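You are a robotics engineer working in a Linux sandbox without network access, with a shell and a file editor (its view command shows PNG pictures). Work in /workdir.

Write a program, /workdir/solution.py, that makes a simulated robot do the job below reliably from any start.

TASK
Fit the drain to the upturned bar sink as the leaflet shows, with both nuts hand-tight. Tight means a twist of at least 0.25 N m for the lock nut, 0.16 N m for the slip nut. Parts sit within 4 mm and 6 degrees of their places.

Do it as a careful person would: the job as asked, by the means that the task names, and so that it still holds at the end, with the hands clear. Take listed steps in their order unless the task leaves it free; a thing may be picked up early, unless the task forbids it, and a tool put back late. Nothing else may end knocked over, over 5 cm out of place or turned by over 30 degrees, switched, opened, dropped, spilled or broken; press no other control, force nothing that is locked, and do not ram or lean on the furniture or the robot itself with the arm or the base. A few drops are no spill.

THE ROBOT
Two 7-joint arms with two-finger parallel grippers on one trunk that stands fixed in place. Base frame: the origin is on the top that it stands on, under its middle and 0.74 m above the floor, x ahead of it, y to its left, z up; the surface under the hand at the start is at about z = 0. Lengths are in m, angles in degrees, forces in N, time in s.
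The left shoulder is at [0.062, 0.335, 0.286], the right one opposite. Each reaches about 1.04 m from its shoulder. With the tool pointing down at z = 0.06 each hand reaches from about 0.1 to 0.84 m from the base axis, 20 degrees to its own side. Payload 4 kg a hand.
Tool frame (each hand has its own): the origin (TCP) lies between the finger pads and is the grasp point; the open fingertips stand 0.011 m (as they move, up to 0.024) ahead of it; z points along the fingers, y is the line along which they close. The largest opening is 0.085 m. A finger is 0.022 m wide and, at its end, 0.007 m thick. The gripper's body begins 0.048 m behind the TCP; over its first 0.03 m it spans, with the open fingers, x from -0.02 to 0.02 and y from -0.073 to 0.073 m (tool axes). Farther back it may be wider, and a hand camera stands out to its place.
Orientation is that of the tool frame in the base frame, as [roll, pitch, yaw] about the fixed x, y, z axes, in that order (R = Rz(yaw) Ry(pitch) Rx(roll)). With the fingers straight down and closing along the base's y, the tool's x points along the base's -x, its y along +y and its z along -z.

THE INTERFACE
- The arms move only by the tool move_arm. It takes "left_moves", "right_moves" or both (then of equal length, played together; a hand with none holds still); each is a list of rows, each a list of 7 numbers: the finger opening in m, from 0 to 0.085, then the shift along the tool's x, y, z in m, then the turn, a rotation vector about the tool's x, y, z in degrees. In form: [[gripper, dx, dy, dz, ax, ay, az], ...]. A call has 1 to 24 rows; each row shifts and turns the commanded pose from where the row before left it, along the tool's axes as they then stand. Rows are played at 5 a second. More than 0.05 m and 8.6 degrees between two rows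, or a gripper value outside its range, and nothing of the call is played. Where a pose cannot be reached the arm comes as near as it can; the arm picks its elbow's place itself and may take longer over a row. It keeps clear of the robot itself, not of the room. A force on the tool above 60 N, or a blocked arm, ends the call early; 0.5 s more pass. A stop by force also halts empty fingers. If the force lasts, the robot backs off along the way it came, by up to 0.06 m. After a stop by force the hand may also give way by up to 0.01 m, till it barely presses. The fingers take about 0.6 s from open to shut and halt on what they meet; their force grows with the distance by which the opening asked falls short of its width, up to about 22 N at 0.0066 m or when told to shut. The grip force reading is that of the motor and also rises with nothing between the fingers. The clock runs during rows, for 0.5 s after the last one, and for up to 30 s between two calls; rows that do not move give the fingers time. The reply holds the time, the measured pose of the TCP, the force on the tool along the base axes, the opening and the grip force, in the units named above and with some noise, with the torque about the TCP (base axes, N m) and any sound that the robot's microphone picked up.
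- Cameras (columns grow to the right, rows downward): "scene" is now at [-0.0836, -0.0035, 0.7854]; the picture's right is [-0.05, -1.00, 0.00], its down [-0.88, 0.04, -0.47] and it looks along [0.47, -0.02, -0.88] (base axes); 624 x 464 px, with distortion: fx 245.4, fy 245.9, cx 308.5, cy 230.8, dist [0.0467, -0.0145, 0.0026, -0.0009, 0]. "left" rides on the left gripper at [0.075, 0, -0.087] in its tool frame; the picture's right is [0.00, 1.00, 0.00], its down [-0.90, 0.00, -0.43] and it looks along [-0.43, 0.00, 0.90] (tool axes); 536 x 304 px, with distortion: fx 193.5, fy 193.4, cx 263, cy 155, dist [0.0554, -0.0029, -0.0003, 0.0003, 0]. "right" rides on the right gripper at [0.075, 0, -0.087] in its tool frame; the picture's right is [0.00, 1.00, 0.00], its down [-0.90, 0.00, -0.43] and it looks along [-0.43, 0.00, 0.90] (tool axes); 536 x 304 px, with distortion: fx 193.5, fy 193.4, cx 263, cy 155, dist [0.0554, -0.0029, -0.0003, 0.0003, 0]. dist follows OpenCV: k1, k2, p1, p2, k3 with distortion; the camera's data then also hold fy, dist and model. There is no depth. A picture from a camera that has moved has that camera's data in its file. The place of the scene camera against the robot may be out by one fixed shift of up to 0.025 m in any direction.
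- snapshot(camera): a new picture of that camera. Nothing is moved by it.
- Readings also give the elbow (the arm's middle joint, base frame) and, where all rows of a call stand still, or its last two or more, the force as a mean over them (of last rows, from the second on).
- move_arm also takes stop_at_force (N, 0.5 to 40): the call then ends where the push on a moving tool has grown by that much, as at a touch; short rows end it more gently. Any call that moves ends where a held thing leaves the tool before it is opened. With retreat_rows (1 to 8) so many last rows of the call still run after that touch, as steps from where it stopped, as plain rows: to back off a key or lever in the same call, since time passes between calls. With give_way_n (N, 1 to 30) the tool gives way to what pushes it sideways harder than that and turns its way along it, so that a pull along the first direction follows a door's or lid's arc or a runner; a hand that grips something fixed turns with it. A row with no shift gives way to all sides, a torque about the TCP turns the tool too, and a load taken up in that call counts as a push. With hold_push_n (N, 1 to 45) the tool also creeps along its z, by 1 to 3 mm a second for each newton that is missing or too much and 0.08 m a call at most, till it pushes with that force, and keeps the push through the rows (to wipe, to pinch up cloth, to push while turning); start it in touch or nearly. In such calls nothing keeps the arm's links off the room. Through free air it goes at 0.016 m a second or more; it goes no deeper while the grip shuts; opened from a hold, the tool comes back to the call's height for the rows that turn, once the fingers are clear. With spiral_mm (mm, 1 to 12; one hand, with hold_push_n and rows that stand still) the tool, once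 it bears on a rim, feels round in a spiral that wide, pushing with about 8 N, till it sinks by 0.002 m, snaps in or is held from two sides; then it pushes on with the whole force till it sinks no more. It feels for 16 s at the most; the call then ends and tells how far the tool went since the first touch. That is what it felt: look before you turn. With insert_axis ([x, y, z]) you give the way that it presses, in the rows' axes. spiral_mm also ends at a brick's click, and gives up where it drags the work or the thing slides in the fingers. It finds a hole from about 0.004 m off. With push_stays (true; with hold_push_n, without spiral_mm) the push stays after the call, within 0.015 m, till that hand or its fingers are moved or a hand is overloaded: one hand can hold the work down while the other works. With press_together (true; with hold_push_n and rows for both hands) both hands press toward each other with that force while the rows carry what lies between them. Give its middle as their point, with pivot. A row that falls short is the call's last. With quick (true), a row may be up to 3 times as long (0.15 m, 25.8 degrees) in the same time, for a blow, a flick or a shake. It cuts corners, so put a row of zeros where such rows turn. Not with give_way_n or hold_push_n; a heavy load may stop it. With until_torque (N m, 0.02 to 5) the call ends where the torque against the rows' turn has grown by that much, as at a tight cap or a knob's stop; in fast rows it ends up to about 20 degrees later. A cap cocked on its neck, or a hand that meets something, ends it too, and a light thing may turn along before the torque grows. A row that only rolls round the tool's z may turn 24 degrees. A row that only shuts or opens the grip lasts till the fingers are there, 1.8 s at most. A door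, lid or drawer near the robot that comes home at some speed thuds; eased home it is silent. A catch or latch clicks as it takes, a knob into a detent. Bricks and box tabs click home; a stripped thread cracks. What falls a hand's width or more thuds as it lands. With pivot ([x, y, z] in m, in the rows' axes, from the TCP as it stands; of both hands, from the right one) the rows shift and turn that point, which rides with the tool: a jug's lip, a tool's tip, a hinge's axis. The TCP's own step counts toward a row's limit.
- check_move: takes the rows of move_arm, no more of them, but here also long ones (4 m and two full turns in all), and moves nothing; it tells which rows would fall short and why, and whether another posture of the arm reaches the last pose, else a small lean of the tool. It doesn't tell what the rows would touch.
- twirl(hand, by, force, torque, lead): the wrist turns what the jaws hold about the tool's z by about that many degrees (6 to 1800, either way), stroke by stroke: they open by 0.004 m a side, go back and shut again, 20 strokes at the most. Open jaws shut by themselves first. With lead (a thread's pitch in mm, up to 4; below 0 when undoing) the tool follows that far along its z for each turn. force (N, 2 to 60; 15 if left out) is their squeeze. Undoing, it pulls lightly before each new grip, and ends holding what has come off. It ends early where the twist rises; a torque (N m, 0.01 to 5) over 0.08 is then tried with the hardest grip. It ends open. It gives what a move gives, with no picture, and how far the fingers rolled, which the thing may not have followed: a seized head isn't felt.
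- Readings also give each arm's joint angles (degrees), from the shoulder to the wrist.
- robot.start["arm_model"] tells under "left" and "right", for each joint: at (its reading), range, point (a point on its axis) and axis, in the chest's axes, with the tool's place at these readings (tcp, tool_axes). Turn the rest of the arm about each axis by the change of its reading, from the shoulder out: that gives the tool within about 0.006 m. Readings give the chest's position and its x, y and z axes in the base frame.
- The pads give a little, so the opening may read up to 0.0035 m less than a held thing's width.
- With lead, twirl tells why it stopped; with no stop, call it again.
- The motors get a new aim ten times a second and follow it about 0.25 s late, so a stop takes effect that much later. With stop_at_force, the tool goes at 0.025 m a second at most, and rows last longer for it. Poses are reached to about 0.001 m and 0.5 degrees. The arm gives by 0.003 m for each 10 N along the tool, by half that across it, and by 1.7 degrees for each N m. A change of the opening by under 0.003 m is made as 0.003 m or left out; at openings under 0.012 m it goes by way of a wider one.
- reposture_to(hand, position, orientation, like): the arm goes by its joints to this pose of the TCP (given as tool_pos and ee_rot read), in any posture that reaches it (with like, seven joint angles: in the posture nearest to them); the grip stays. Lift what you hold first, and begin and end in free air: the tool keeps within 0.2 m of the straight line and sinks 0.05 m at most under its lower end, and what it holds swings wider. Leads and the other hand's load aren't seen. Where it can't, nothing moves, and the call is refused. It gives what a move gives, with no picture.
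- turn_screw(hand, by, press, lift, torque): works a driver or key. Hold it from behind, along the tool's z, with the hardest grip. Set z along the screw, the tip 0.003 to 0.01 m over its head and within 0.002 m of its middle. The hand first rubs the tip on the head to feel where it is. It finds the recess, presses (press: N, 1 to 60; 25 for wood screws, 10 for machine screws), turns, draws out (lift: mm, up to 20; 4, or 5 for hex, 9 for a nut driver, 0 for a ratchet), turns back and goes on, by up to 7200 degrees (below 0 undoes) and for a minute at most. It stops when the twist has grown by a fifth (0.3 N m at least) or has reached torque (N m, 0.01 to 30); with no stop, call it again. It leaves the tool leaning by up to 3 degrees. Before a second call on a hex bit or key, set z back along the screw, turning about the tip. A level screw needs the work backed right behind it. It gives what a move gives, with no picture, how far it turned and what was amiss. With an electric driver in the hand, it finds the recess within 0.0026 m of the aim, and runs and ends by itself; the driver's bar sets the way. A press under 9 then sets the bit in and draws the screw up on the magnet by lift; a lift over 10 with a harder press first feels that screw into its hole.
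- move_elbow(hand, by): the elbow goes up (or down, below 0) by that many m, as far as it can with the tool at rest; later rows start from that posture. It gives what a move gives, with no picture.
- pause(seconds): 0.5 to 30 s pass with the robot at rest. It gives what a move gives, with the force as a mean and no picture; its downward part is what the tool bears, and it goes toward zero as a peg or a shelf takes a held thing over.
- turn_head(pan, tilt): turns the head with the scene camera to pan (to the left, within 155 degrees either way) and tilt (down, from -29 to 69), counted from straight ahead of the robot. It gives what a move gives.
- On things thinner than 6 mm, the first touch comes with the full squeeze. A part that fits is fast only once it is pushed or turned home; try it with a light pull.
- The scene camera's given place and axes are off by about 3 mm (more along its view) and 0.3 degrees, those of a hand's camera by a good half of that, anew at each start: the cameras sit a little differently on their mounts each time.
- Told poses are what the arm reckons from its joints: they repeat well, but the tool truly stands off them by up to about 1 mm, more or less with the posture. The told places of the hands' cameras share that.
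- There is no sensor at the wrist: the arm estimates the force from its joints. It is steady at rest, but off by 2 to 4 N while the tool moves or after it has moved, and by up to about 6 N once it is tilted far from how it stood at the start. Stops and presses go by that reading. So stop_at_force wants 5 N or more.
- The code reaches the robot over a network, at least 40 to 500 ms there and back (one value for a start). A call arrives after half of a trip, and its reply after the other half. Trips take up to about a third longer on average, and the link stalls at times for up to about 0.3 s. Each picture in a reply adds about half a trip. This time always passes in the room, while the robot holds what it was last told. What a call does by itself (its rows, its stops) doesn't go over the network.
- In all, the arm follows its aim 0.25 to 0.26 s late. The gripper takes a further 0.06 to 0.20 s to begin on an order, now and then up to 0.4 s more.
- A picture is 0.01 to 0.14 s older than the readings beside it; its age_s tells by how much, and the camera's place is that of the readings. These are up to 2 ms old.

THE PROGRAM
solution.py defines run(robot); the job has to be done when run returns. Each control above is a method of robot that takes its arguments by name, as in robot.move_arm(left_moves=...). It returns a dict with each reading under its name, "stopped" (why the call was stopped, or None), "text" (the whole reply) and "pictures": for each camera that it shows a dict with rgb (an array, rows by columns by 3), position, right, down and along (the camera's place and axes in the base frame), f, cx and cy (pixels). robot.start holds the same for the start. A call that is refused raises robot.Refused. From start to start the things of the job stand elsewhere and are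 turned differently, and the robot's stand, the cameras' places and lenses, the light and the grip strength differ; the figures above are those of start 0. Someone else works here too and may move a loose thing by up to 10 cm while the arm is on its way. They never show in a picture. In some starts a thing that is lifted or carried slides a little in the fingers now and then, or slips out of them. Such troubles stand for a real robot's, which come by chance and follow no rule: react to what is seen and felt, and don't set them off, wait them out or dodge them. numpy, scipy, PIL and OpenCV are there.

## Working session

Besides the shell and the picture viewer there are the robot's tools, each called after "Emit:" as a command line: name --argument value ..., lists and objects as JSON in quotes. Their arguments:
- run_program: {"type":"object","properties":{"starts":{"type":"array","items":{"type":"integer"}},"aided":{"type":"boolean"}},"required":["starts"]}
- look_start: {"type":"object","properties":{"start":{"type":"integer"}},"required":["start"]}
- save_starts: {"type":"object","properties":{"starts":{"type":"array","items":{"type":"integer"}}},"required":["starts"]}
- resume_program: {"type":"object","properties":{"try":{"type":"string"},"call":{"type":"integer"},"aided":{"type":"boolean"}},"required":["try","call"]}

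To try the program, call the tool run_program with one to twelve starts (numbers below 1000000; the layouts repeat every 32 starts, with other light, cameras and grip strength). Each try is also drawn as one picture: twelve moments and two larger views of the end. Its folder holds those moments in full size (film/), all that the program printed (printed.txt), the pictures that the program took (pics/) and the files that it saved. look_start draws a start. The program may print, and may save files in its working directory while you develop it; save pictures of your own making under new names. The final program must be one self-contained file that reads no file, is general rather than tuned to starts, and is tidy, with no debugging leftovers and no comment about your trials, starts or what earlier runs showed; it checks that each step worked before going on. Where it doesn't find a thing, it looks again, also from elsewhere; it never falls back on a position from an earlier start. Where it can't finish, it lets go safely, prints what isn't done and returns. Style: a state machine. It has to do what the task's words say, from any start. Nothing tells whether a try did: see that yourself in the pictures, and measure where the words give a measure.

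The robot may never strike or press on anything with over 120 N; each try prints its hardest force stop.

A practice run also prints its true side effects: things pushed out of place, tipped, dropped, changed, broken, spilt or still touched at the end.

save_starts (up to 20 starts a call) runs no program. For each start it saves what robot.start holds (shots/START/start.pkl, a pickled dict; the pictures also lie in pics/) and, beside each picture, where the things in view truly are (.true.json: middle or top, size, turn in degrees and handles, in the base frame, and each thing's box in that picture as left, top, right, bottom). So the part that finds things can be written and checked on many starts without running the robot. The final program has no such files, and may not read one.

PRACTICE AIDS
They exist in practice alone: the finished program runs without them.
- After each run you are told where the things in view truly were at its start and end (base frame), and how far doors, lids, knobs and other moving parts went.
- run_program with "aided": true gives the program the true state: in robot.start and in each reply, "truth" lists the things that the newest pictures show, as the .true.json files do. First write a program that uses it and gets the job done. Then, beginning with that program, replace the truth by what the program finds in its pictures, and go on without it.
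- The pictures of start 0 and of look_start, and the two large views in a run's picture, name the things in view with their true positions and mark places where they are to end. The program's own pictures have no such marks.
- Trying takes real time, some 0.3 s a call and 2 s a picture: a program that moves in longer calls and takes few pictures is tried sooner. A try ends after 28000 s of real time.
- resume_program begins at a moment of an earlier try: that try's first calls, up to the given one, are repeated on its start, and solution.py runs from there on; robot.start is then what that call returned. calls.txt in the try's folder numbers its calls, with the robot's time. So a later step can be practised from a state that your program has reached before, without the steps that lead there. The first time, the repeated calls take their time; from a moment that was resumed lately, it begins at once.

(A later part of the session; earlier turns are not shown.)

```bash
cd /workdir; wc -l src/* dev/*.py; cat src/a_geom.py src/b_things.py
```

```text
   129 src/a_geom.py
   185 src/b_things.py
   234 src/c_vision.py
   144 src/d_room.py
   340 src/e_arm.py
   209 src/f_eyes.py
   654 src/g_job.py
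    28 dev/bbrass.py
    34 dev/bench.py
    22 dev/bheld.py
    22 dev/bseat.py
    25 dev/bwash.py
    38 dev/cal.py
    43 dev/calpad.py
    20 dev/drops.py
    58 dev/ds.py
     4 dev/ed.py
    32 dev/fake.py
     9 dev/lay.py
   115 dev/lib0.py
    14 dev/mont.py
    10 dev/resume.py
    12 dev/showfalse.py
    11 dev/t.py
    26 dev/vis.py
    21 dev/x1.py
    25 dev/x2.py
     7 dev/x3.py
    31 dev/x4.py
     7 dev/x5.py
     7 dev/x6.py
    19 dev/x_truth.py
   124 dev/z_dev.py
  2659 total
"""Fit the strainer drain to the upturned bar sink, in the leaflet's order.

Every part of the drain is a turned shape, so it is found by matching the outline of its
profile to the pictures. The sink is found by the two dark pads beside its outlet.
Lengths are in m and angles in degrees, in the base frame unless stated otherwise.
"""
import itertools
from collections import Counter
from contextlib import suppress
from dataclasses import dataclass

import cv2
import numpy as np
from scipy import ndimage
from scipy.spatial import ConvexHull
from scipy.spatial.transform import Rotation

UP = np.array([0.0, 0.0, 1.0])
HANDS = ("left", "right")


# ---------------------------------------------------------------------------- geometry

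def rating(pair):
    """Pairs of a rating and a thing are compared by this."""
    return pair[0]


def length(v):
    return np.linalg.norm(v, axis=-1)


def unit(v):
    return v / (length(v)[..., None] + 1e-12)


def heading(angle):
    return np.array([np.cos(np.radians(angle)), np.sin(np.radians(angle)), 0.0])


def bearing(v):
    return np.degrees(np.arctan2(v[1], v[0]))


def wrap(angle):
    return (angle + 180) % 360 - 180


def angle_between(a, b):
    return np.degrees(np.arccos(np.clip(unit(a) @ unit(b), -1, 1)))


def turn(vector):
    """The rotation matrix of a rotation vector in degrees."""
    return cv2.Rodrigues(np.radians(np.asarray(vector, float)))[0]


def frame_along(axis):
    """Axes whose z is the given direction."""
    side = unit(np.cross(axis, [0.0, 1.0, 0.0] if abs(axis[1]) < 0.9 else [1.0, 0.0, 0.0]))
    return np.column_stack([side, np.cross(axis, side), axis])


def tipped_to(axis):
    """The least rotation that takes the vertical to this direction."""
    return turn(unit(np.cross(UP, axis)) * angle_between(UP, axis))


def grid(reach, step, axes):
    """Shifts along two axes, within reach."""
    steps = np.arange(-round(reach / step), round(reach / step) + 1) * step
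    return np.array(list(itertools.product(steps, steps))) @ np.asarray(axes, float)


def attitude(yaw, lean=0.0):
    """Tool axes: fingers down, camera toward yaw, then leaned about the closing line.

    A positive lean swings the fingers toward yaw and so raises the camera."""
    ahead = heading(yaw)
    return np.column_stack([ahead, np.cross(-UP, ahead), -UP]) @ turn([0, lean, 0])


def circle(radius, z, count=8):
    return np.array([radius * heading(a) + z * UP for a in np.arange(count) * 360 / count])


@dataclass
class Pose:
    p: np.ndarray
    R: np.ndarray

    def outward(self, points):
        """From this pose's axes to those that it is given in."""
        return np.asarray(points) @ self.R.T + self.p

    def inward(self, points):
        return (np.asarray(points) - self.p) @ self.R

    def moved(self, shift):
        return Pose(self.p + shift, self.R)

    def carrying(self, other):
        return Pose(self.outward(other.p), self.R @ other.R)

    def seen_from(self, other):
        return Pose(other.inward(self.p), other.R.T @ self.R)

    def toward(self, other, share):
        swing = Rotation.from_matrix(self.R.T @ other.R).as_rotvec(degrees=True)
        return Pose(self.p + share * (other.p - self.p), self.R @ turn(share * swing))

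    def apart(self, other):
        """Distance and angle to another pose."""
        cosine = (np.trace(self.R.T @ other.R) - 1) / 2
        return length(other.p - self.p), np.degrees(np.arccos(np.clip(cosine, -1, 1)))

    @property
    def axis(self):
        return self.R[:, 2]

    @property
    def yaw(self):
        return bearing(self.R[:, 1]) + 90

    @property
    def lean(self):
        return np.degrees(np.arctan2(self.axis @ heading(self.yaw), -self.axis[2]))


# ---------------------------------------------------------------------------- the things

SINK_TOP = 0.127
SINK_HALF = (0.124, 0.116)                  # half width of the bowl at the table and on top
PAD_SPAN, PAD_HALF = (0.0647, 0.0985), 0.0596  # a pad's distances from the outlet; half length
REST_TOP = 0.018
OUTLET_TOP = 0.193
PITCH = 0.0022

# Weights of red, green and blue that make a material stand out, and the level it passes.
TINTS = {"black": ((-0.33, -0.33, -0.33), -0.75), "dark": ((-0.33, -0.33, -0.33), -9.0),
         "red": ((1.0, -1.5, 0.0), 0.05), "brass": ((0.0, 1.0, -1.2), -0.15),
         "blue": ((-1.2, 0.0, 1.0), 0.05), "bright": ((0.0, 0.0, 1.0), 0.0),
         "light": ((0.25, 0.4, 0.35), 0.0)}


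@dataclass(eq=False)
class Part:
    """A turned part. Its origin is the middle of its foot, the right way up."""
    name: str
    tint: str
    profile: tuple      # corners (radius, height, tone of the face to the next corner)
    seat: float         # height of its foot where it is put on
    width: float = 0.0  # what the jaws close on
    grip: float = 0.0   # height of the fingertips over its foot

    def __post_init__(self):
        self.profile = np.array(self.profile, float)
        corners = self.profile[:, :2]
        self.radius, self.height = corners.max(axis=0)
        self.cloud = np.vstack([circle(r, z, 12)       # points all over its surface
                                for a, b in zip(corners, np.roll(corners, -1, axis=0))
                                for r, z in np.linspace(a, b, int(length(b - a) / 0.012) + 2)[1:]])

    def radius_at(self, z):
        """The outer radius at these heights; zero above and below the part."""
        outside = self.profile[1:self.profile[:, 1].argmax() + 1]
        return np.interp(z, outside[:, 1], outside[:, 0], left=0, right=0)


def band(inner, outer, height, wall=1.0):
    return (inner, 0, 1), (outer, 0, wall), (outer, height, 1), (inner, height, wall)


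OUTLET = Part("outlet", "bright", ((0, 0, 1), (0.0425, 0, 1), (0.0425, 0.010, 1),
                                   (0.023, 0.037, 1), (0.023, 0.066, 1), (0, 0.066, 1)), SINK_TOP)
GASKET = Part("rubber gasket", "black", band(0.043, 0.0538, 0.003), 0.127, 0.011)
RING = Part("friction ring", "red", band(0.043, 0.054, 0.002), 0.130, 0.011)
SHELL = Part("lock shell", "bright",
             ((0.049, 0, 1), (0.053, 0, 1), (0.053, 0.004, 1), (0.0287, 0.0335, 0.6),
              (0.0287, 0.042, 1), (0.024, 0.042, 0), (0.024, 0.0335, 0)), 0.132, 0.057, 0.033)
LOCK_NUT = Part("lock nut", "brass", band(0.0242, 0.027, 0.009, 0.5), 0.183, 0.057, 0.0015)
WASHER = Part("tailpiece washer", "blue",
              ((0.0152, 0, 1), (0.0166, 0, 0.8), (0.0166, 0.002, 1), (0.0222, 0.002, 0.8),
               (0.0222, 0.0035, 1), (0.0166, 0.0035, 0.8), (0.0166, 0.0115, 1),
               (0.0152, 0.0115, 0.8)), 0.191, 0.034, 0.0053)
TAILPIECE = Part("tailpiece", "bright",
                 ((0.0164, 0, 1), (0.022, 0, 0.6), (0.022, 0.002, 0.6), (0.0185, 0.002, 0.6),
                  (0.0185, 0.076, 1), (0.0164, 0.076, 0.2)), 0.195, 0.037, 0.045)
SLIP_NUT = Part("slip nut", "bright",
                ((0.0232, 0, 1), (0.0263, 0, 0), (0.0263, 0.015, 1), (0.02, 0.015, 0),
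                 (0.02, 0.012, 0.5), (0.0232, 0.012, 0)), 0.192, 0.057, 0.003)
PARTS = (GASKET, RING, SHELL, LOCK_NUT, WASHER, TAILPIECE, SLIP_NUT)
RINGS = (GASKET, RING)
PERCHED = (TAILPIECE, SLIP_NUT)     # these go onto a part that only lies loose in its place
WALL = 0.0485       # from the middle of a ring to the middle of its wall
NUTS = (LOCK_NUT, SLIP_NUT)
TIGHT_SEAT = {LOCK_NUT: 0.174, SLIP_NUT: 0.185}


def cast(part, origin, rays):
    """How far along each ray the part is met (in its own frame), and that face's tone."""
    r0, z0, tone = part.profile.T[:, :, None]
    r1, z1, _ = np.roll(part.profile, -1, axis=0).T[:, :, None]
    flat = z0 == z1
    with np.errstate(all="ignore"):
        t = (z0 - origin[2]) / rays[:, 2]
        r = np.hypot(origin[0] + t * rays[:, 0], origin[1] + t * rays[:, 1])
        depth = np.where(flat & ((r - r0) * (r - r1) <= 0) & (t > 0), t, np.inf)
        slope = (r1 - r0) / (z1 - z0)
        level = r0 + slope * (origin[2] - z0)
        a = rays[:, 0] ** 2 + rays[:, 1] ** 2 - (slope * rays[:, 2]) ** 2
        b = rays[:, :2] @ origin[:2] - slope * rays[:, 2] * level
        root = np.sqrt(b * b - a * (origin[:2] @ origin[:2] - level ** 2))
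        for t in ((-b - root) / a, (-b + root) / a):
            z = origin[2] + t * rays[:, 2]
            met = ~flat & ((z - z0) * (z - z1) <= 0) & (t > 0) & (t < depth)
            depth = np.where(met, t, depth)
    nearest = depth.min(axis=0)
    return nearest, np.where(np.isfinite(nearest), tone[depth.argmin(axis=0), 0], 0.0)


@dataclass
class Outline:
    """Points on visible edges, in the thing's own frame."""
    points: np.ndarray
    tangents: np.ndarray
    falls: np.ndarray   # the way across the edge in which the tint gets weaker
    free: np.ndarray    # true where the edge borders on whatever lies behind the thing

    def only(self, keep):
        return Outline(self.points[keep], self.tangents[keep], self.falls[keep], self.free[keep])


def part_outline(part, pose, eye, others=(), spacing=0.003):
    """The edges of a part that show from eye; others are (part, pose) that may hide it."""
    origin = pose.inward(eye)
    points, tangents = [], []
    for (r0, z0, _), (r1, z1, _) in zip(part.profile, np.roll(part.profile, -1, axis=0)):
        angles = np.arange(0, 2 * np.pi, spacing / r0)
        spokes = np.column_stack([np.cos(angles), np.sin(angles), 0 * angles])
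        points.append(r0 * spokes + z0 * UP)
        tangents.append(np.cross(UP, spokes))
        if abs(z1 - z0) < spacing:
            continue
        cosine = (r0 + (r1 - r0) / (z1 - z0) * (origin[2] - z0)) / (length(origin[:2]) + 1e-9)
        for side in (-1, 1) if abs(cosine) < 1 else ():
            spoke = heading(bearing(origin) + side * np.degrees(np.arccos(cosine)))
            start, run = r0 * spoke + z0 * UP, (r1 - r0) * spoke + (z1 - z0) * UP
            shares = np.arange(spacing / 2, length(run), spacing)[:, None] / length(run)
            points.append(start + shares * run)
            tangents.append(np.tile(unit(run), (len(shares), 1)))
    points, tangents = np.vstack(points), np.vstack(tangents)
    rays = points - origin
    across = unit(np.cross(rays, tangents))
    sides = np.vstack([rays - 1e-4 * across, rays + 1e-4 * across])
    depth, tone = cast(part, origin, sides)
    if abs(pose.axis[2]) < 0.7:     # on its side, its faces are lit differently
        tone = np.ceil(tone)
    for other, at in others:
        hidden = cast(other, at.inward(eye), sides @ pose.R.T @ at.R)[0] < 0.995 * depth
        depth[hidden], tone[hidden] = np.inf, 0.0
    (depth_a, depth_b), (tone_a, tone_b) = depth.reshape(2, -1), tone.reshape(2, -1)
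    keep = np.abs(np.minimum(depth_a, depth_b) - 1) * length(rays) < 0.004
    keep &= np.abs(tone_a - tone_b) > 0.3
    falls = across * np.sign(tone_a - tone_b)[:, None]
    return Outline(points, tangents, falls, np.isinf(np.maximum(depth_a, depth_b))).only(keep)


def pad_outline(sink, eye, others=(), spacing=0.004):
    """The edges of the sink's two pads; the sink's x runs from the outlet to a pad."""
    rows = []
    for side in (-1, 1):
        for x, fall in zip(PAD_SPAN, (-1, 1)):
            rows += [(side * x, y, 0.0008, 0, 1, 0, side * fall, 0, 0)
                     for y in np.arange(0.004 - PAD_HALF, PAD_HALF - 0.003, 1.5 * spacing)]
        for end in (-1, 1):
            rows += [(side * x, end * PAD_HALF, 0.0008, 1, 0, 0, 0, end, 0)
                     for x in np.arange(PAD_SPAN[0] + 0.003, PAD_SPAN[1] - 0.002, spacing / 2)]
    points, tangents, falls = np.hsplit(np.array(rows, float), 3)
    keep = np.ones(len(points), bool)
    for other, at in others:
        keep &= cast(other, at.inward(eye), (sink.outward(points) - eye) @ at.R)[0] > 1
    return Outline(points, tangents, falls, np.ones(len(points), bool)).only(keep)


# ---------------------------------------------------------------------------- the gripper

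WIDEST = 0.085
PAD_WIDTH = 0.022
PALM = -0.048
CAMERA = np.array([0.075, 0.0, -0.087])
CAMERA_VIEW = unit(np.array([-0.43, 0.0, 0.90]))


def fingertip(opening):
    """How far the fingertips stand ahead of the TCP."""
    return np.interp(opening, [0, 0.02, 0.034, 0.044, 0.058, 0.07, 0.085],
                     [0.024, 0.0243, 0.0232, 0.0222, 0.0195, 0.0165, 0.011])


def gripper_blocks(opening):
    """Corners of the convex blocks of the fingers, knuckles and palm, in the tool frame."""
    tip, inner = fingertip(opening), opening / 2
    knuckle = 0.056 + 0.2 * opening
    slices = (((0.011, inner, inner + 0.007, tip), (0.012, inner, inner + 0.015, tip - 0.02),
               (0.013, inner, inner + 0.018, tip - 0.04)),
              ((0.02, inner, inner + 0.024, tip - 0.04), (0.02, 0.01, knuckle, tip - 0.066),
               (0.02, 0.01, knuckle, -0.078)),
              ((0.02, 0, 0.04, PALM), (0.036, 0, 0.04, -0.08)))
    return [np.array([(sx * x, side * y, z) for x, y0, y1, z in block
                      for sx in (-1, 1) for y in (y0, y1)])
            for block in slices for side in (-1, 1)]
```

```bash
cd /workdir; cat src/c_vision.py
```

```text
# ---------------------------------------------------------------------------- pictures

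TABLE_COLOUR = np.array([1.25, 1.0, 0.74], np.float32)     # where grey has equal channels


class Picture:
    """A colour-balanced picture and its camera. mount corrects the camera's told place."""

    def __init__(self, data, mount, hand=None, opening=None):
        self.told = Pose(np.array(data["position"], float),
                         np.column_stack([data[k] for k in ("right", "down", "along")]))
        self.focal = np.array([data["f"], data.get("fy", data["f"])])
        self.middle = np.array([data["cx"], data["cy"]])
        self.lens = np.array(data.get("dist", np.zeros(5)), float)
        self.hand, self.opening = hand, opening
        self.remount(mount)
        self.size = np.array(data["rgb"].shape[1::-1])
        self.cover = np.zeros(data["rgb"].shape[:2], np.uint8)      # 1 gripper, 2 border
        if hand is not None:
            for block in gripper_blocks(opening):
                corners = self.pixels(hand.outward(block), clip=False).round().astype(np.int32)
                cv2.fillConvexPoly(self.cover, cv2.convexHull(corners), 1)
            self.cover = cv2.dilate(self.cover, np.ones((5, 5), np.uint8))
        self.cover = np.pad(self.cover[3:-3, 3:-3], 3, constant_values=2)
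        self.balance(data["rgb"].astype(np.float32) + 1)
        self.slopes = {}

    def remount(self, mount):
        self.camera = self.told.carrying(Pose(mount[:3], turn(mount[3:])))

    def balance(self, rgb):
        """Scale the colours by the table's, and note where the bare table shows."""
        soft = cv2.blur(rgb, (3, 3))
        red, blue = np.log(soft[..., 0] / soft[..., 1]), np.log(soft[..., 2] / soft[..., 1])
        brown = (red > 0.1) & (red < 0.45) & (blue < -0.15) & (blue > -0.55) & (soft[..., 1] > 45)
        table = np.median(soft[brown], axis=0) if brown.mean() > 0.02 else 115 * TABLE_COLOUR
        self.colour = rgb * (TABLE_COLOUR / table)
        self.table = ((np.abs(red - np.log(table[0] / table[1])) < 0.075)
                      & (np.abs(blue - np.log(table[2] / table[1])) < 0.12)
                      & (np.abs(np.log(soft[..., 1] / table[1])) < 0.45))

    def pixels(self, points, clip=True):
        local = self.camera.inward(points)
        depth = np.maximum(local[..., 2], 1e-3)
        x, y = local[..., 0] / depth, local[..., 1] / depth
        r2 = np.minimum(x * x + y * y, 3.0)
        k1, k2, p1, p2, k3 = self.lens
        scale = 1 + r2 * (k1 + r2 * (k2 + r2 * k3)) + 2 * (p1 * y + p2 * x) * (r2 < 3)
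        uv = np.stack([x * scale + p2 * r2, y * scale + p1 * r2], -1) * self.focal + self.middle
        return np.clip(uv, 0, self.size - 1) if clip else uv

    def at(self, image, uv):
        index = (uv + 0.5).astype(np.intp)
        return image[index[..., 1], index[..., 0]]

    def sees(self, points, uv=None):
        """Which points are in the picture and not behind the gripper."""
        cover = self.at(self.cover, self.pixels(points) if uv is None else uv)
        if self.hand is None:
            return cover == 0
        between_jaws = np.abs((points - self.hand.p) @ self.hand.R[:, 1]) < self.opening / 2
        return cover <= between_jaws

    def shows_table(self, points):
        """Whether bare table shows where these points would be."""
        return np.mean(self.sees(points) & self.at(self.table, self.pixels(points))) > 0.8

    def ground(self, z, step):
        """Points on the level z, one for each step x step pixels."""
        uv = np.mgrid[2:self.size[0] - 2:step, 2:self.size[1] - 2:step].reshape(2, -1).T
        uv = uv[self.at(self.cover, uv) == 0]
        matrix = np.array([[self.focal[0], 0, self.middle[0]], [0, self.focal[1], self.middle[1]],
                           [0, 0, 1]])
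        flat = cv2.undistortPoints(uv[:, None].astype(float), matrix, self.lens)[:, 0]
        rays = np.column_stack([flat, np.ones(len(flat))]) @ self.camera.R.T
        rays = rays[unit(rays)[:, 2] < -0.3]
        return self.camera.p + rays * ((z - self.camera.p[2]) / rays[:, 2:])

    def tinted(self, tint):
        return self.colour @ np.array(TINTS[tint][0], np.float32)

    def slope(self, tint):
        """Per pixel, the way in which the tint falls off: a vector of length 0 to 1."""
        if tint not in self.slopes:
            field = cv2.GaussianBlur(np.maximum(self.tinted(tint), TINTS[tint][1]), (0, 0), 0.8)
            fall = -np.dstack(np.gradient(field)[::-1])
            weak = 0.05 if tint in ("bright", "dark", "light") else 0.02
            self.slopes[tint] = fall / np.hypot(length(fall), weak)[..., None]
        return self.slopes[tint]

    def trace(self, outline, pose):
        """An outline's pixels, and its normals toward the weaker tint."""
        uv, along, across = (self.pixels(pose.outward(outline.points + 1e-4 * step), clip=False)
                             for step in (0, outline.tangents, outline.falls))
        normals = unit(along - uv) @ np.array([[0.0, 1.0], [-1.0, 0.0]])
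        return uv, normals * np.sign(np.sum(normals * (across - uv), axis=1))[:, None]

    def match(self, outline, pose, tint, shifts=np.zeros((1, 3)), either=False):
        """How well the outline lies on edges, from 0 to 1, for each shift of the pose.

        With either, a border against the background may be darker or brighter."""
        if len(outline.points) < 8:
            return np.zeros(len(shifts))
        points = pose.outward(outline.points) + shifts[:, None]
        uv, normals = self.pixels(points), self.trace(outline, pose)[1]
        agree = np.zeros(uv.shape[:2])
        for name, own in ((tint, outline.free), ("light", ~outline.free)):
            agree[:, own] = np.sum(self.at(self.slope(name), uv[:, own]) * normals[own], axis=-1)
        agree = np.where(outline.free & either, np.abs(agree), agree)
        seen = self.sees(points, uv)
        return np.sum(agree * seen, axis=1) / np.maximum(seen.sum(axis=1), 0.5 * len(normals))

    def edges(self, outline, pose, tint, reach, either=False):
        """The edges within reach pixels of an outline: model points, pixels and normals."""
        outline = outline.only(self.sees(pose.outward(outline.points)))
        uv, normals = self.trace(outline, pose)
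        steps = np.arange(-reach - 1, reach + 1.1, 0.5)
        line = uv[:, None] + steps[:, None] * normals[:, None]
        values = np.where(outline.free[:, None], *(
            ndimage.map_coordinates(cv2.GaussianBlur(self.tinted(name), (0, 0), 0.6),
                                    [line[..., 1], line[..., 0]], order=1)
            for name in (tint, "light")))
        fall, steps = values[:, :-2] - values[:, 2:], steps[1:-1]
        fall = np.where((outline.free & either)[:, None], np.abs(fall), fall)
        peaks = (fall[:, 1:-1] >= fall[:, :-2]) & (fall[:, 1:-1] > fall[:, 2:]) & (fall[:, 1:-1] > 0.025)
        merit = peaks * np.sqrt(np.abs(fall[:, 1:-1])) / (1 + (steps[1:-1] / reach) ** 2)
        best, found = merit.argmax(axis=1) + 1, peaks.any(axis=1)
        before, top, after = (fall[np.arange(len(uv)), best + k] for k in (-1, 0, 1))
        offset = steps[best] + 0.25 * (before - after) / np.minimum(before - 2 * top + after, -1e-9)
        return outline.points[found], (uv + offset[:, None] * normals)[found], normals[found]


def solve(misses, x, spread):
    """Robust least squares on misses in pixels, with a prior of that spread about zero."""
    for _ in range(4):
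        miss = misses(x)
        slopes = np.column_stack([(misses(x + step) - miss) * 100 for step in np.diag(spread / 100)])
        weighted = slopes.T / (1 + (miss / 0.6) ** 2)
        x = x - spread * np.linalg.solve(weighted @ slopes + 2 * np.eye(len(x)),
                                         weighted @ miss + 2 * x / spread)
    return x


def edge_misses(picture, pose, edges):
    points, uv, normals = edges
    return np.sum((picture.pixels(pose.outward(points), clip=False) - uv) * normals, axis=1)


def nudged(pose, x, axes=np.eye(3), pivot=np.zeros(3)):
    """The pose shifted by x[:3] and turned by x[3:] along axes, about a point of its own."""
    R = turn(axes @ x[3:]) @ pose.R
    return Pose(pose.outward(pivot) + axes @ x[:3] - R @ pivot, R)


def fit(picture, outline_at, tint, guess, spread, axes=np.eye(3), pivot=np.zeros(3), either=False):
    """Draw a pose onto the edges in a picture. Gives its match and the pose."""
    x, spread, pose = np.zeros(6), np.maximum(spread, 1e-6), guess
    for reach in (3, 2, 1.5):
        edges = picture.edges(outline_at(pose), pose, tint, reach, either)
        x = solve(lambda x: edge_misses(picture, nudged(guess, x, axes, pivot), edges), x, spread)
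        pose = nudged(guess, x, axes, pivot)
    return picture.match(outline_at(pose), pose, tint, either=either)[0], pose


def fit_part(picture, part, guess, spread, others=(), axes=np.eye(3), either=False):
    return fit(picture, lambda pose: part_outline(part, pose, picture.camera.p, others, 0.002),
               part.tint, guess, spread, axes, part.height / 2 * UP, either)


def misfit(picture, part, pose):
    """The mean distance of a part's outline from the edges, in pixels: a finer test than a match."""
    outline = part_outline(part, pose, picture.camera.p, (), 0.002)
    misses = np.abs(edge_misses(picture, pose, picture.edges(outline, pose, part.tint, 3)))
    return 2 - np.sum(np.maximum(2 - misses, 0)) / max(picture.sees(pose.outward(outline.points)).sum(), 1)


def fit_sink(picture, guess, others=()):
    return fit(picture, lambda pose: pad_outline(pose, picture.camera.p, others), "dark", guess,
               (0.03, 0.03, 0, 0, 0, 10))


def search_sink(picture):
    """Where in a picture the sink's top is most likely to be."""
    cell, half = 0.004, 28
    x, y = np.mgrid[-0.2:1.0:cell, -0.8:0.8:cell]
    level = np.dstack([x, y, np.full_like(x, SINK_TOP)])
    uv = picture.pixels(level).astype(np.float32)
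    flat = cv2.remap(np.minimum(picture.tinted("bright"), 1.6), uv[..., 0], uv[..., 1],
                     cv2.INTER_LINEAR)
    flat[~picture.sees(level)] = 1.0
    offsets = np.dstack(np.mgrid[-half:half + 1, -half:half + 1]) * cell
    best = (-np.inf, None)
    for yaw in range(0, 180, 5):
        out, along = np.abs(offsets @ heading(yaw)[:2]), np.abs(offsets @ heading(yaw + 90)[:2])
        pads = (out > PAD_SPAN[0]) & (out < PAD_SPAN[1]) & (along < PAD_HALF)
        steel = ~pads & (np.maximum(out, along) < 0.108) & (length(offsets) > 0.06)
        dark, bright, square = (cv2.filter2D(image, -1, (mask / mask.sum()).astype(np.float32))
                                for image, mask in ((flat, pads), (flat, steel), (flat ** 2, steel)))
        merit = bright - dark - np.sqrt(np.maximum(square - bright ** 2, 0))
        peak = np.unravel_index(merit.argmax(), merit.shape)
        if merit[peak] > best[0]:
            best = (merit[peak], Pose(level[peak], turn(yaw * UP)))
    return best[1]


def lying(part, middle, axis):
    """The pose of a part with this axis that rests on the level of middle, below that point."""
    R = frame_along(axis)
    rise = np.max(-(part.profile[:, 1] - part.height / 2) * axis[2]
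                  + part.profile[:, 0] * length(axis[:2]))
    return Pose(middle + rise * UP - part.height / 2 * axis, R)


def search_part(picture, part, axis, spots):
    """The best few of the spots for a part that rests there with this axis: match and pose."""
    if not len(spots):
        return []
    either = spots[0, 2] >= SINK_TOP - 0.001
    tiles = (picture.pixels(spots) // 64) @ [1, 100]
    merit = np.zeros(len(spots))
    for tile in np.unique(tiles):
        here = np.flatnonzero(tiles == tile)
        middle = spots[here].mean(axis=0)
        pose = lying(part, middle, axis)
        outline = part_outline(part, pose, picture.camera.p, (), part.radius / 4.5)
        merit[here] = picture.match(outline, pose, part.tint, spots[here] - middle, either)
    poses = []
    while len(poses) < 6 and merit.max() > 0.28:
        best = spots[merit.argmax()]
        poses.append((merit.max(), lying(part, best, axis)))
        merit[length(spots - best) < 0.015] = 0
    return poses
```

```bash
cd /workdir; cat src/d_room.py src/f_eyes.py
```

```text
# ---------------------------------------------------------------------------- the room

def rod(start, end, radius):
    """A cylinder, as foot, axis, length and radius, that covers both ends."""
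    axis = unit(end - start)
    return start - radius * axis, axis, length(end - start) + 2 * radius, radius


def cylinders(part, pose):
    """Cylinders that together cover a part."""
    found = []
    for (r0, z0, _), (r1, z1, _) in zip(part.profile, part.profile[1:]):
        pieces = 0 if z1 <= z0 else 1 if r0 == r1 else 3
        for k in range(pieces):
            radius = max(r0 + (r1 - r0) * k / pieces, part.width / 2)
            found.append((pose.outward((z0 + (z1 - z0) * k / pieces) * UP), pose.axis,
                          (z1 - z0) / pieces, radius))
    return found


def cylinder_gap(points, foot, axis, extent, radius):
    offset = points - foot
    along = offset @ axis
    aside = np.sqrt(np.maximum(np.sum(offset * offset, axis=-1) - along ** 2, 0))
    return np.hypot(np.maximum(aside - radius, 0), np.maximum(np.maximum(-along, along - extent), 0))


def excess(value, scale):
    return (np.maximum(value, 0) / scale) ** 2


class Room:
    """What is known to stand where, and where the pictures have shown free space."""
    CELL = 0.0125
    CORNER = np.array([-0.5, -1.0])
    LEVELS = np.array([0.0, 0.04, 0.09, 0.14, 0.20, 0.30])
    SINKAGE = 0.004     # fingertips may come this much nearer to what a part lies on

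    def __init__(self, shoulders, pan):
        self.shoulders, self.pan = shoulders, pan
        self.sink = None
        self.fitted = {}        # part on the outlet: height of its foot
        self.loose = {}         # other part: its pose
        self.last_seen = {}     # part: where to begin looking for it
        self.lifted = set()     # parts that may have fallen onto the sink
        self.cells = np.pad(np.dstack(np.mgrid[:128, :160]) * self.CELL + self.CORNER,
                            ((0, 0), (0, 0), (0, 1)))
        self.free = np.zeros((len(self.LEVELS) - 1, 128, 160), bool)
        self.bounds = self.leeway = None

    def on_outlet(self, z):
        return Pose(np.array([*self.sink.p[:2], z]), np.eye(3))

    def stack(self, without=None):
        return [(part, self.on_outlet(z)) for part, z in {OUTLET: SINK_TOP, **self.fitted}.items()
                if part is not without]

    def stack_top(self):
        return max(pose.p[2] + part.height for part, pose in self.stack())

    def on_drain(self, part, pose):
        """Whether a loose part is round the outlet or on it."""
        return length((pose.outward(part.height / 2 * UP) - self.sink.p)[:2]) < 0.02 + part.radius

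    def beside_sink(self, points):
        """How far points lie outside the bowl's wall; negative within it."""
        half = np.interp(points[..., 2], (0, SINK_TOP), SINK_HALF)[..., None]
        over = np.abs(self.sink.inward(points)[..., :2]) - half + 0.04
        return length(np.maximum(over, 0)) - 0.04

    def depth_within(self, points, without=None):
        """How deep points would be within the sink or the drain; the drain's mouth is open."""
        z, stack = points[:, 2], self.stack(without)
        girth = np.max([part.radius_at(z - pose.p[2]) for part, pose in stack], axis=0)
        in_drain = np.minimum(girth - length((points - self.sink.p)[:, :2]),
                              max(pose.p[2] + part.height for part, pose in stack) - 0.008 - z)
        return np.maximum(in_drain, np.minimum(-self.beside_sink(points), SINK_TOP - z))

    def behind_sink(self, points, eye):
        rays = eye - points
        return np.any([(self.beside_sink(points + rays * ((z - points[:, 2:]) / rays[:, 2:])) < 0)
                       & (points[:, 2] < z - 0.01) for z in (0.04, 0.08, SINK_TOP)], axis=0)

    def screens(self, part):
        """The things that may hide a part, or be mistaken for it."""
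        return self.stack(without=part) + [(other, pose) for other, pose in self.loose.items()
                                           if other is not part and other in (SHELL, TAILPIECE)]

    def trunk(self):
        ahead = heading(self.pan)
        return [(np.zeros(3), UP, 0.09, 0.052),
                rod(0.045 * ahead + 0.1 * UP, -0.085 * ahead + 0.1 * UP, 0.028),
                rod(0.1 * UP, -0.17 * ahead + 0.78 * UP, 0.024)]

    def gaps(self, points, without=None, extra=()):
        """The distances of points from the sink and from each other solid thing."""
        solids = [self.trunk(), [c for item in self.stack(without) for c in cylinders(*item)]]
        solids += [[(shoulder * [1, 1, 0], UP, 0.34, 0.048)] for shoulder in self.shoulders]
        solids += [cylinders(part, pose) for part, pose in self.loose.items() if part is not without]
        solids += [list(extra)] if extra else []
        above = points[..., 2] - SINK_TOP + self.SINKAGE
        return np.array([np.hypot(np.maximum(self.beside_sink(points), 0), np.maximum(above, 0))]
                        + [np.min([cylinder_gap(points, *c) for c in solid], axis=0)
                           for solid in solids])

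    def note(self, picture):
        """Whatever lies between a camera and bare table is free, and so is the air above it."""
        bare = cv2.morphologyEx((picture.table & (picture.cover == 0)).astype(np.uint8),
                                cv2.MORPH_OPEN, np.ones((5, 5), np.uint8))
        for level, z in enumerate(self.LEVELS[:-1]):
            self.free[level:] |= picture.at(bare, picture.pixels(self.cells + z * UP)) > 0
        patches = ndimage.label(ndimage.binary_opening(self.free[0], np.ones((3, 3))))[0]
        areas = np.bincount(patches.ravel()) * (np.arange(patches.max() + 1) > 0)
        table = self.cells[areas[patches] > 0.2 * areas.max()]
        around = [shoulder + circle(0.15, 0) for shoulder in self.shoulders]
        self.bounds = ConvexHull(np.vstack([table] + around)[:, :2]).equations
        known = self.beside_sink(self.cells) < 0.035
        for place, radius in ([(s, 0.07) for s in self.shoulders] + [(np.zeros(3), 0.12)]
                              + [(pose.p, part.radius + 0.025) for part, pose in self.loose.items()]):
            known |= length((self.cells - place)[..., :2]) < radius
        known |= self.inside(self.cells) < 0
        self.leeway = np.array([ndimage.distance_transform_edt(free | known) * self.CELL
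                                for free in self.free])

    def inside(self, points):
        """How far points lie within the table's edge, beyond which there may be a wall."""
        return -np.max(points[..., :2] @ self.bounds[:, :2].T + self.bounds[:, 2], axis=-1)

    def clearings(self, near):
        """Spots of bare table with room all round, nearest first."""
        roomy = ndimage.distance_transform_edt(self.free[0]) * self.CELL > 0.075
        spots = self.cells[::3, ::3][roomy[::3, ::3]]
        spots = spots[(self.gaps(spots).min(axis=0) > 0.09) & (self.inside(spots) > 0.12)]
        return spots[np.argsort(length(spots - near))]

    def unknown(self, points, radii):
        """On each level, how near each set of balls comes to what is not known to be free."""
        cell = np.clip(np.round((points[..., :2] - self.CORNER) / self.CELL).astype(int), 0,
                       np.array(self.free.shape[1:]) - 1)
        level = np.searchsorted(self.LEVELS[1:], points[..., 2] - radii)
        return np.array([np.where(level == k, leeway[cell[..., 0], cell[..., 1]] - radii, 1.0).min(axis=-1)
                         for k, leeway in enumerate(self.leeway)]).clip(min=0)


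# ---------------------------------------------------------------------------- finding things

LEVEL = np.eye(3)[:2]
SPOKES = np.arange(0, 360, 10)          # bearings from the middle of a ring
CLOSE_MATCH, FAR_MATCH = 0.6, 0.4       # least match in a hand's picture and in the scene's


def locate_sink(room, picture, held=()):
    """Update the sink's pose from a picture. Tells whether its pads show there."""
    others = room.stack() + list(held) if room.sink else []
    for guess in (room.sink, None):
        if guess is None:
            guess, others = search_sink(picture), list(held)
        shifts = grid(0.036, 0.0015, LEVEL)
        merit = picture.match(pad_outline(guess, picture.camera.p, others), guess, "dark", shifts)
        match, pose = fit_sink(picture, guess.moved(shifts[merit.argmax()]), others)
        if match > 0.65:
            room.sink = pose
            return True
    return False


def calibrate(room, views):
    """The mount's error that makes the pads in (picture, edges) from several sides agree."""
    def misses(x):
        sink = nudged(room.sink, np.array([x[6], x[7], 0, 0, 0, x[8]]))
        for picture, _ in views:
            picture.remount(x[:6])
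        return np.concatenate([edge_misses(picture, sink, edges) for picture, edges in views])

    x = solve(misses, np.zeros(9), np.array([0.002, 0.002, 0.003, 0.2, 0.2, 0.2, 0.02, 0.02, 5]))
    room.sink = nudged(room.sink, np.array([x[6], x[7], 0, 0, 0, x[8]]))
    return x[:6]


def supports(room, picture, part, near, reach, fallen, propped):
    """Sets of spots in a picture on which a part might rest."""
    levels = [0.0] + [REST_TOP] * (part in RINGS or propped)
    if fallen and part in room.lifted and picture.hand is not None:
        levels += list(np.arange(SINK_TOP, room.stack_top() + 0.01, 0.02 if propped else 1))
    for z in levels:
        spots = picture.ground(z, 3 if propped else 2)
        if near is not None:
            spots = spots[length((spots - near)[:, :2]) < reach]
        from_outlet = length((spots - room.sink.p)[:, :2])
        if z > SINK_TOP:
            yield spots[from_outlet < 0.03 + part.radius / 2]
        elif z == SINK_TOP:
            yield spots[room.beside_sink(spots) < 0]
        else:
            keep = (room.beside_sink(spots) > 0) & (length(spots[:, :2]) > 0.05)
            for other, pose in room.loose.items():
                if other in PARTS[:PARTS.index(part)]:
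                    keep &= length((spots - pose.p)[:, :2]) > other.radius
            yield spots[keep & (room.inside(spots) > -0.1)]


def postures(part):
    """Sets of axes with which a part might rest, the likely ones first."""
    yield [UP], False
    if part in (WASHER, TAILPIECE, SLIP_NUT, SHELL):
        yield [-UP] + [heading(a) for a in range(0, 360, 15)] * (part is TAILPIECE), False
    tilts = (12, 25, 40, 56, 72) if part in RINGS else (12, 25, 40) if part is SHELL else (18, 40, 65, 90)
    yield [UP] + [turn(tilt * heading(a)) @ UP for tilt in tilts for a in range(0, 360, 30)], True


def plausible(room, picture, part, pose, slack):
    """Whether a part could have this pose: it is not within anything, and most of it shows."""
    points, eye = pose.outward(part.cloud), picture.camera.p
    if room.depth_within(points, without=part).max() > slack:
        return False
    shows = picture.sees(points) & ~room.behind_sink(points, eye)
    for other, at in room.screens(part):
        shows &= cast(other, at.inward(eye), (points - eye) @ at.R)[0] > 1
    if shows.mean() < 0.55:
        return False
    face = shows & (cast(part, pose.inward(eye), (points - eye) @ pose.R)[1] > 0.5)
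    colour = picture.at(picture.colour, picture.pixels(points[face])).sum(axis=0) / max(face.sum(), 1)
    if part.tint == "bright" and colour[2] < 0.72 * colour[1]:      # brass, not steel
        return False
    if part is TAILPIECE:       # the dark pads have much the same outline
        return colour[2] > 0.87
    return len(part_outline(part, pose, eye, (), part.radius / 8).points) > 55


def on_sink(pose):
    return pose.p[2] > SINK_TOP - 0.02


def must_lie_flat(picture, part, pose):
    """Whether a part is nearly level, with bare table all round and so nothing to prop it up."""
    around = pose.outward(part.height / 2 * UP) * [1, 1, 0] + circle(part.radius + 0.02, 0, 24)
    return part not in RINGS and abs(pose.axis[2]) > 0.85 and picture.shows_table(around)


def flipped(part, pose):
    return pose.carrying(Pose(part.height * UP, turn([180, 0, 0])))


def fit_resting(room, picture, part, guess):
    """Fit a part near a guess; unless it is clearly propped up, it rests as in the guess."""
    def fit_near(start, spread=(0.01, 0.01, 0, 0, 0, 8)):
        return fit_part(picture, part, start, spread, room.screens(part), either=on_sink(guess))

    match, pose = fit_near(guess)
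    if picture.hand is None:
        return match, pose
    if part is WASHER or (part is TAILPIECE and abs(pose.axis[2]) < 0.7):     # much alike either way round
        other = fit_near(flipped(part, pose))
        if misfit(picture, part, other[1]) < misfit(picture, part, pose) - 0.1:
            match, pose = other
    if not must_lie_flat(picture, part, pose):
        better, loose = fit_near(pose, (0.005, 0.005, 0.005, 8, 8, 8))
        if better > match + 0.08:
            match, pose = better, loose
    return match, flipped(part, pose) if part in RINGS + (LOCK_NUT,) and pose.axis[2] < 0 else pose


def sight(room, picture, part, near=None, reach=0.15, effort=1, shun=()):
    """The pose of a part in a picture, or None."""
    match, pose = best_match(room, picture, part, near, reach, effort, shun)
    return pose if match > (FAR_MATCH if picture.hand is None else CLOSE_MATCH) else None


def best_match(room, picture, part, near=None, reach=0.15, effort=1, shun=(), witness=None):
    """What looks most like a part, as match and pose. More effort tries less likely postures.

    The sink has many edges that mislead, so a part on it must also show in the witness picture."""
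    best = (0.0, None)
    for stage, (axes, propped) in enumerate(itertools.islice(postures(part), effort)):
        if stage == 2 and best[0] > 0.78:
            break
        guesses = []
        for spots in supports(room, picture, part, near, reach, effort > 1, propped):
            for place in shun:
                spots = spots[length((spots - place)[:, :2]) > 0.035]
            for axis in axes:
                guesses += search_part(picture, part, axis, spots)
        guesses = (guess for _, guess in sorted(guesses, key=rating, reverse=True)
                   if plausible(room, picture, part, guess, 0.012)
                   and not (propped and must_lie_flat(picture, part, guess)))
        for guess in itertools.islice(guesses, 4 + 3 * stage):
            match, pose = fit_resting(room, picture, part, guess)
            if match - 0.03 * stage < best[0] or not plausible(room, picture, part, pose, 0.005):
                continue
            if not (witness and on_sink(pose)) or fit_resting(room, witness, part, pose)[0] > CLOSE_MATCH:
                best = (match - 0.03 * stage, pose)
    return best


def fit_held(picture, part, held):
    """Where a held part now is in the tool frame: as it was, unless it has clearly slid.

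    A part between the jaws can only sink and pitch; a ring, pinched by its wall, can do more."""
    hand, ring, starts = picture.hand, part in RINGS, []
    axes, before = attitude(hand.yaw), hand.carrying(held)
    unmoved, _ = fit_part(picture, part, before, (5e-4, 5e-4, 5e-4, 0, 1, 0), (), axes, True)
    slides = np.array([(x, 0, z) for x in range(-10 * ring, 10 * ring + 1, 2)
                       for z in range(-2, 13)]) @ axes.T / 1000
    for pitch, droop in itertools.product((0, -7, 7, -14, 14, -22, 22), (0, -8, 8) if ring else [0]):
        guess = nudged(before, np.array([0, 0, 0, droop, pitch, 0]), axes, (part.grip + 0.004) * UP)
        outline = part_outline(part, guess, picture.camera.p)
        merit = picture.match(outline, guess, part.tint, slides, True) - 0.004 * abs(pitch)
        starts.append((merit.max(), guess.moved(slides[merit.argmax()])))
    spread = (0.003, 0.002, 0.003, 5, 5, 0) if ring else (7e-4, 5e-4, 0.002, 0, 3, 0)
    match, pose = fit_part(picture, part, max(starts, key=rating)[1], spread, (), axes, True)
    return pose.seen_from(hand) if match > max(unmoved + (0.06 if ring else 0.15), 0.55) else held


def fit_seated(room, picture, part):
    """The pose of a part at its place on the outlet, square or cocked; None if it is not there."""
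    seat, others = room.on_outlet(part.seat), room.stack(without=part)
    square, _ = fit_part(picture, part, seat, (4e-4, 4e-4, 0.001, 0, 0, 0), others, either=True)
    if part in NUTS:        # turning squares a nut up
        return seat if square > (0.35 if part is LOCK_NUT else 0.55) else None
    guesses = [lying(part, seat.p, axis) for axis in [UP, *unit(circle(0.18, 1, 6))]]
    match, pose = max((fit_part(picture, part, guess, (0.003, 0.003, 0.003, 6, 6, 0), others,
                                either=True) for guess in guesses), key=rating)
    if match > max(square + (0.04 if part in RINGS else 0.12), CLOSE_MATCH) and not seated(room, part, pose):
        return pose
    return seat if square > 0.55 else None


def seated(room, part, pose):
    return (angle_between(pose.axis, UP) < 5 and pose.p[2] < part.seat + 0.003
            and length((pose.p - room.sink.p)[:2]) < 0.0035 and pose.p[2] > part.seat - 0.005)


def footing(picture, ring):
    """For each of SPOKES, a cost for what the fingers would meet if they pinched the ring there.

    Edges beside the wall tell of uneven ground; on the rest, the place is between the ribs."""
    x, y = np.mgrid[-0.08:0.08:0.001, -0.08:0.08:0.001]
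    level = ring.p + np.dstack([x, y, 0 * x]) @ tipped_to(ring.axis).T
    uv = picture.pixels(level).astype(np.float32)
    flat = cv2.remap(np.log(picture.tinted("light")), uv[..., 0], uv[..., 1], cv2.INTER_LINEAR)
    along_x, along_y = np.gradient(cv2.GaussianBlur(flat, (0, 0), 1.0))
    slopes = np.where(picture.sees(level), along_x + 1j * along_y, 0)
    costs = []
    for spoke in SPOKES:
        place = (x + 1j * y) * np.exp(-1j * np.radians(spoke))
        lanes = (np.abs(np.abs(place.real - WALL) - 0.018) < 0.007) & (np.abs(place.imag) < 0.016)
        costs.append(np.mean(np.abs(slopes[lanes]) ** 2) / 0.03 ** 2)
    if abs(ring.p[2] - REST_TOP) < 0.004 and angle_between(ring.axis, UP) < 5:
        ribs = np.degrees(np.angle(np.sum(slopes[np.hypot(x, y) < 0.038] ** 2))) / 2 + 90
        return np.array(costs) / 10 + np.minimum(excess(np.abs(wrap(2 * (SPOKES - ribs))) / 2, 9), 16)
    return np.array(costs)
```

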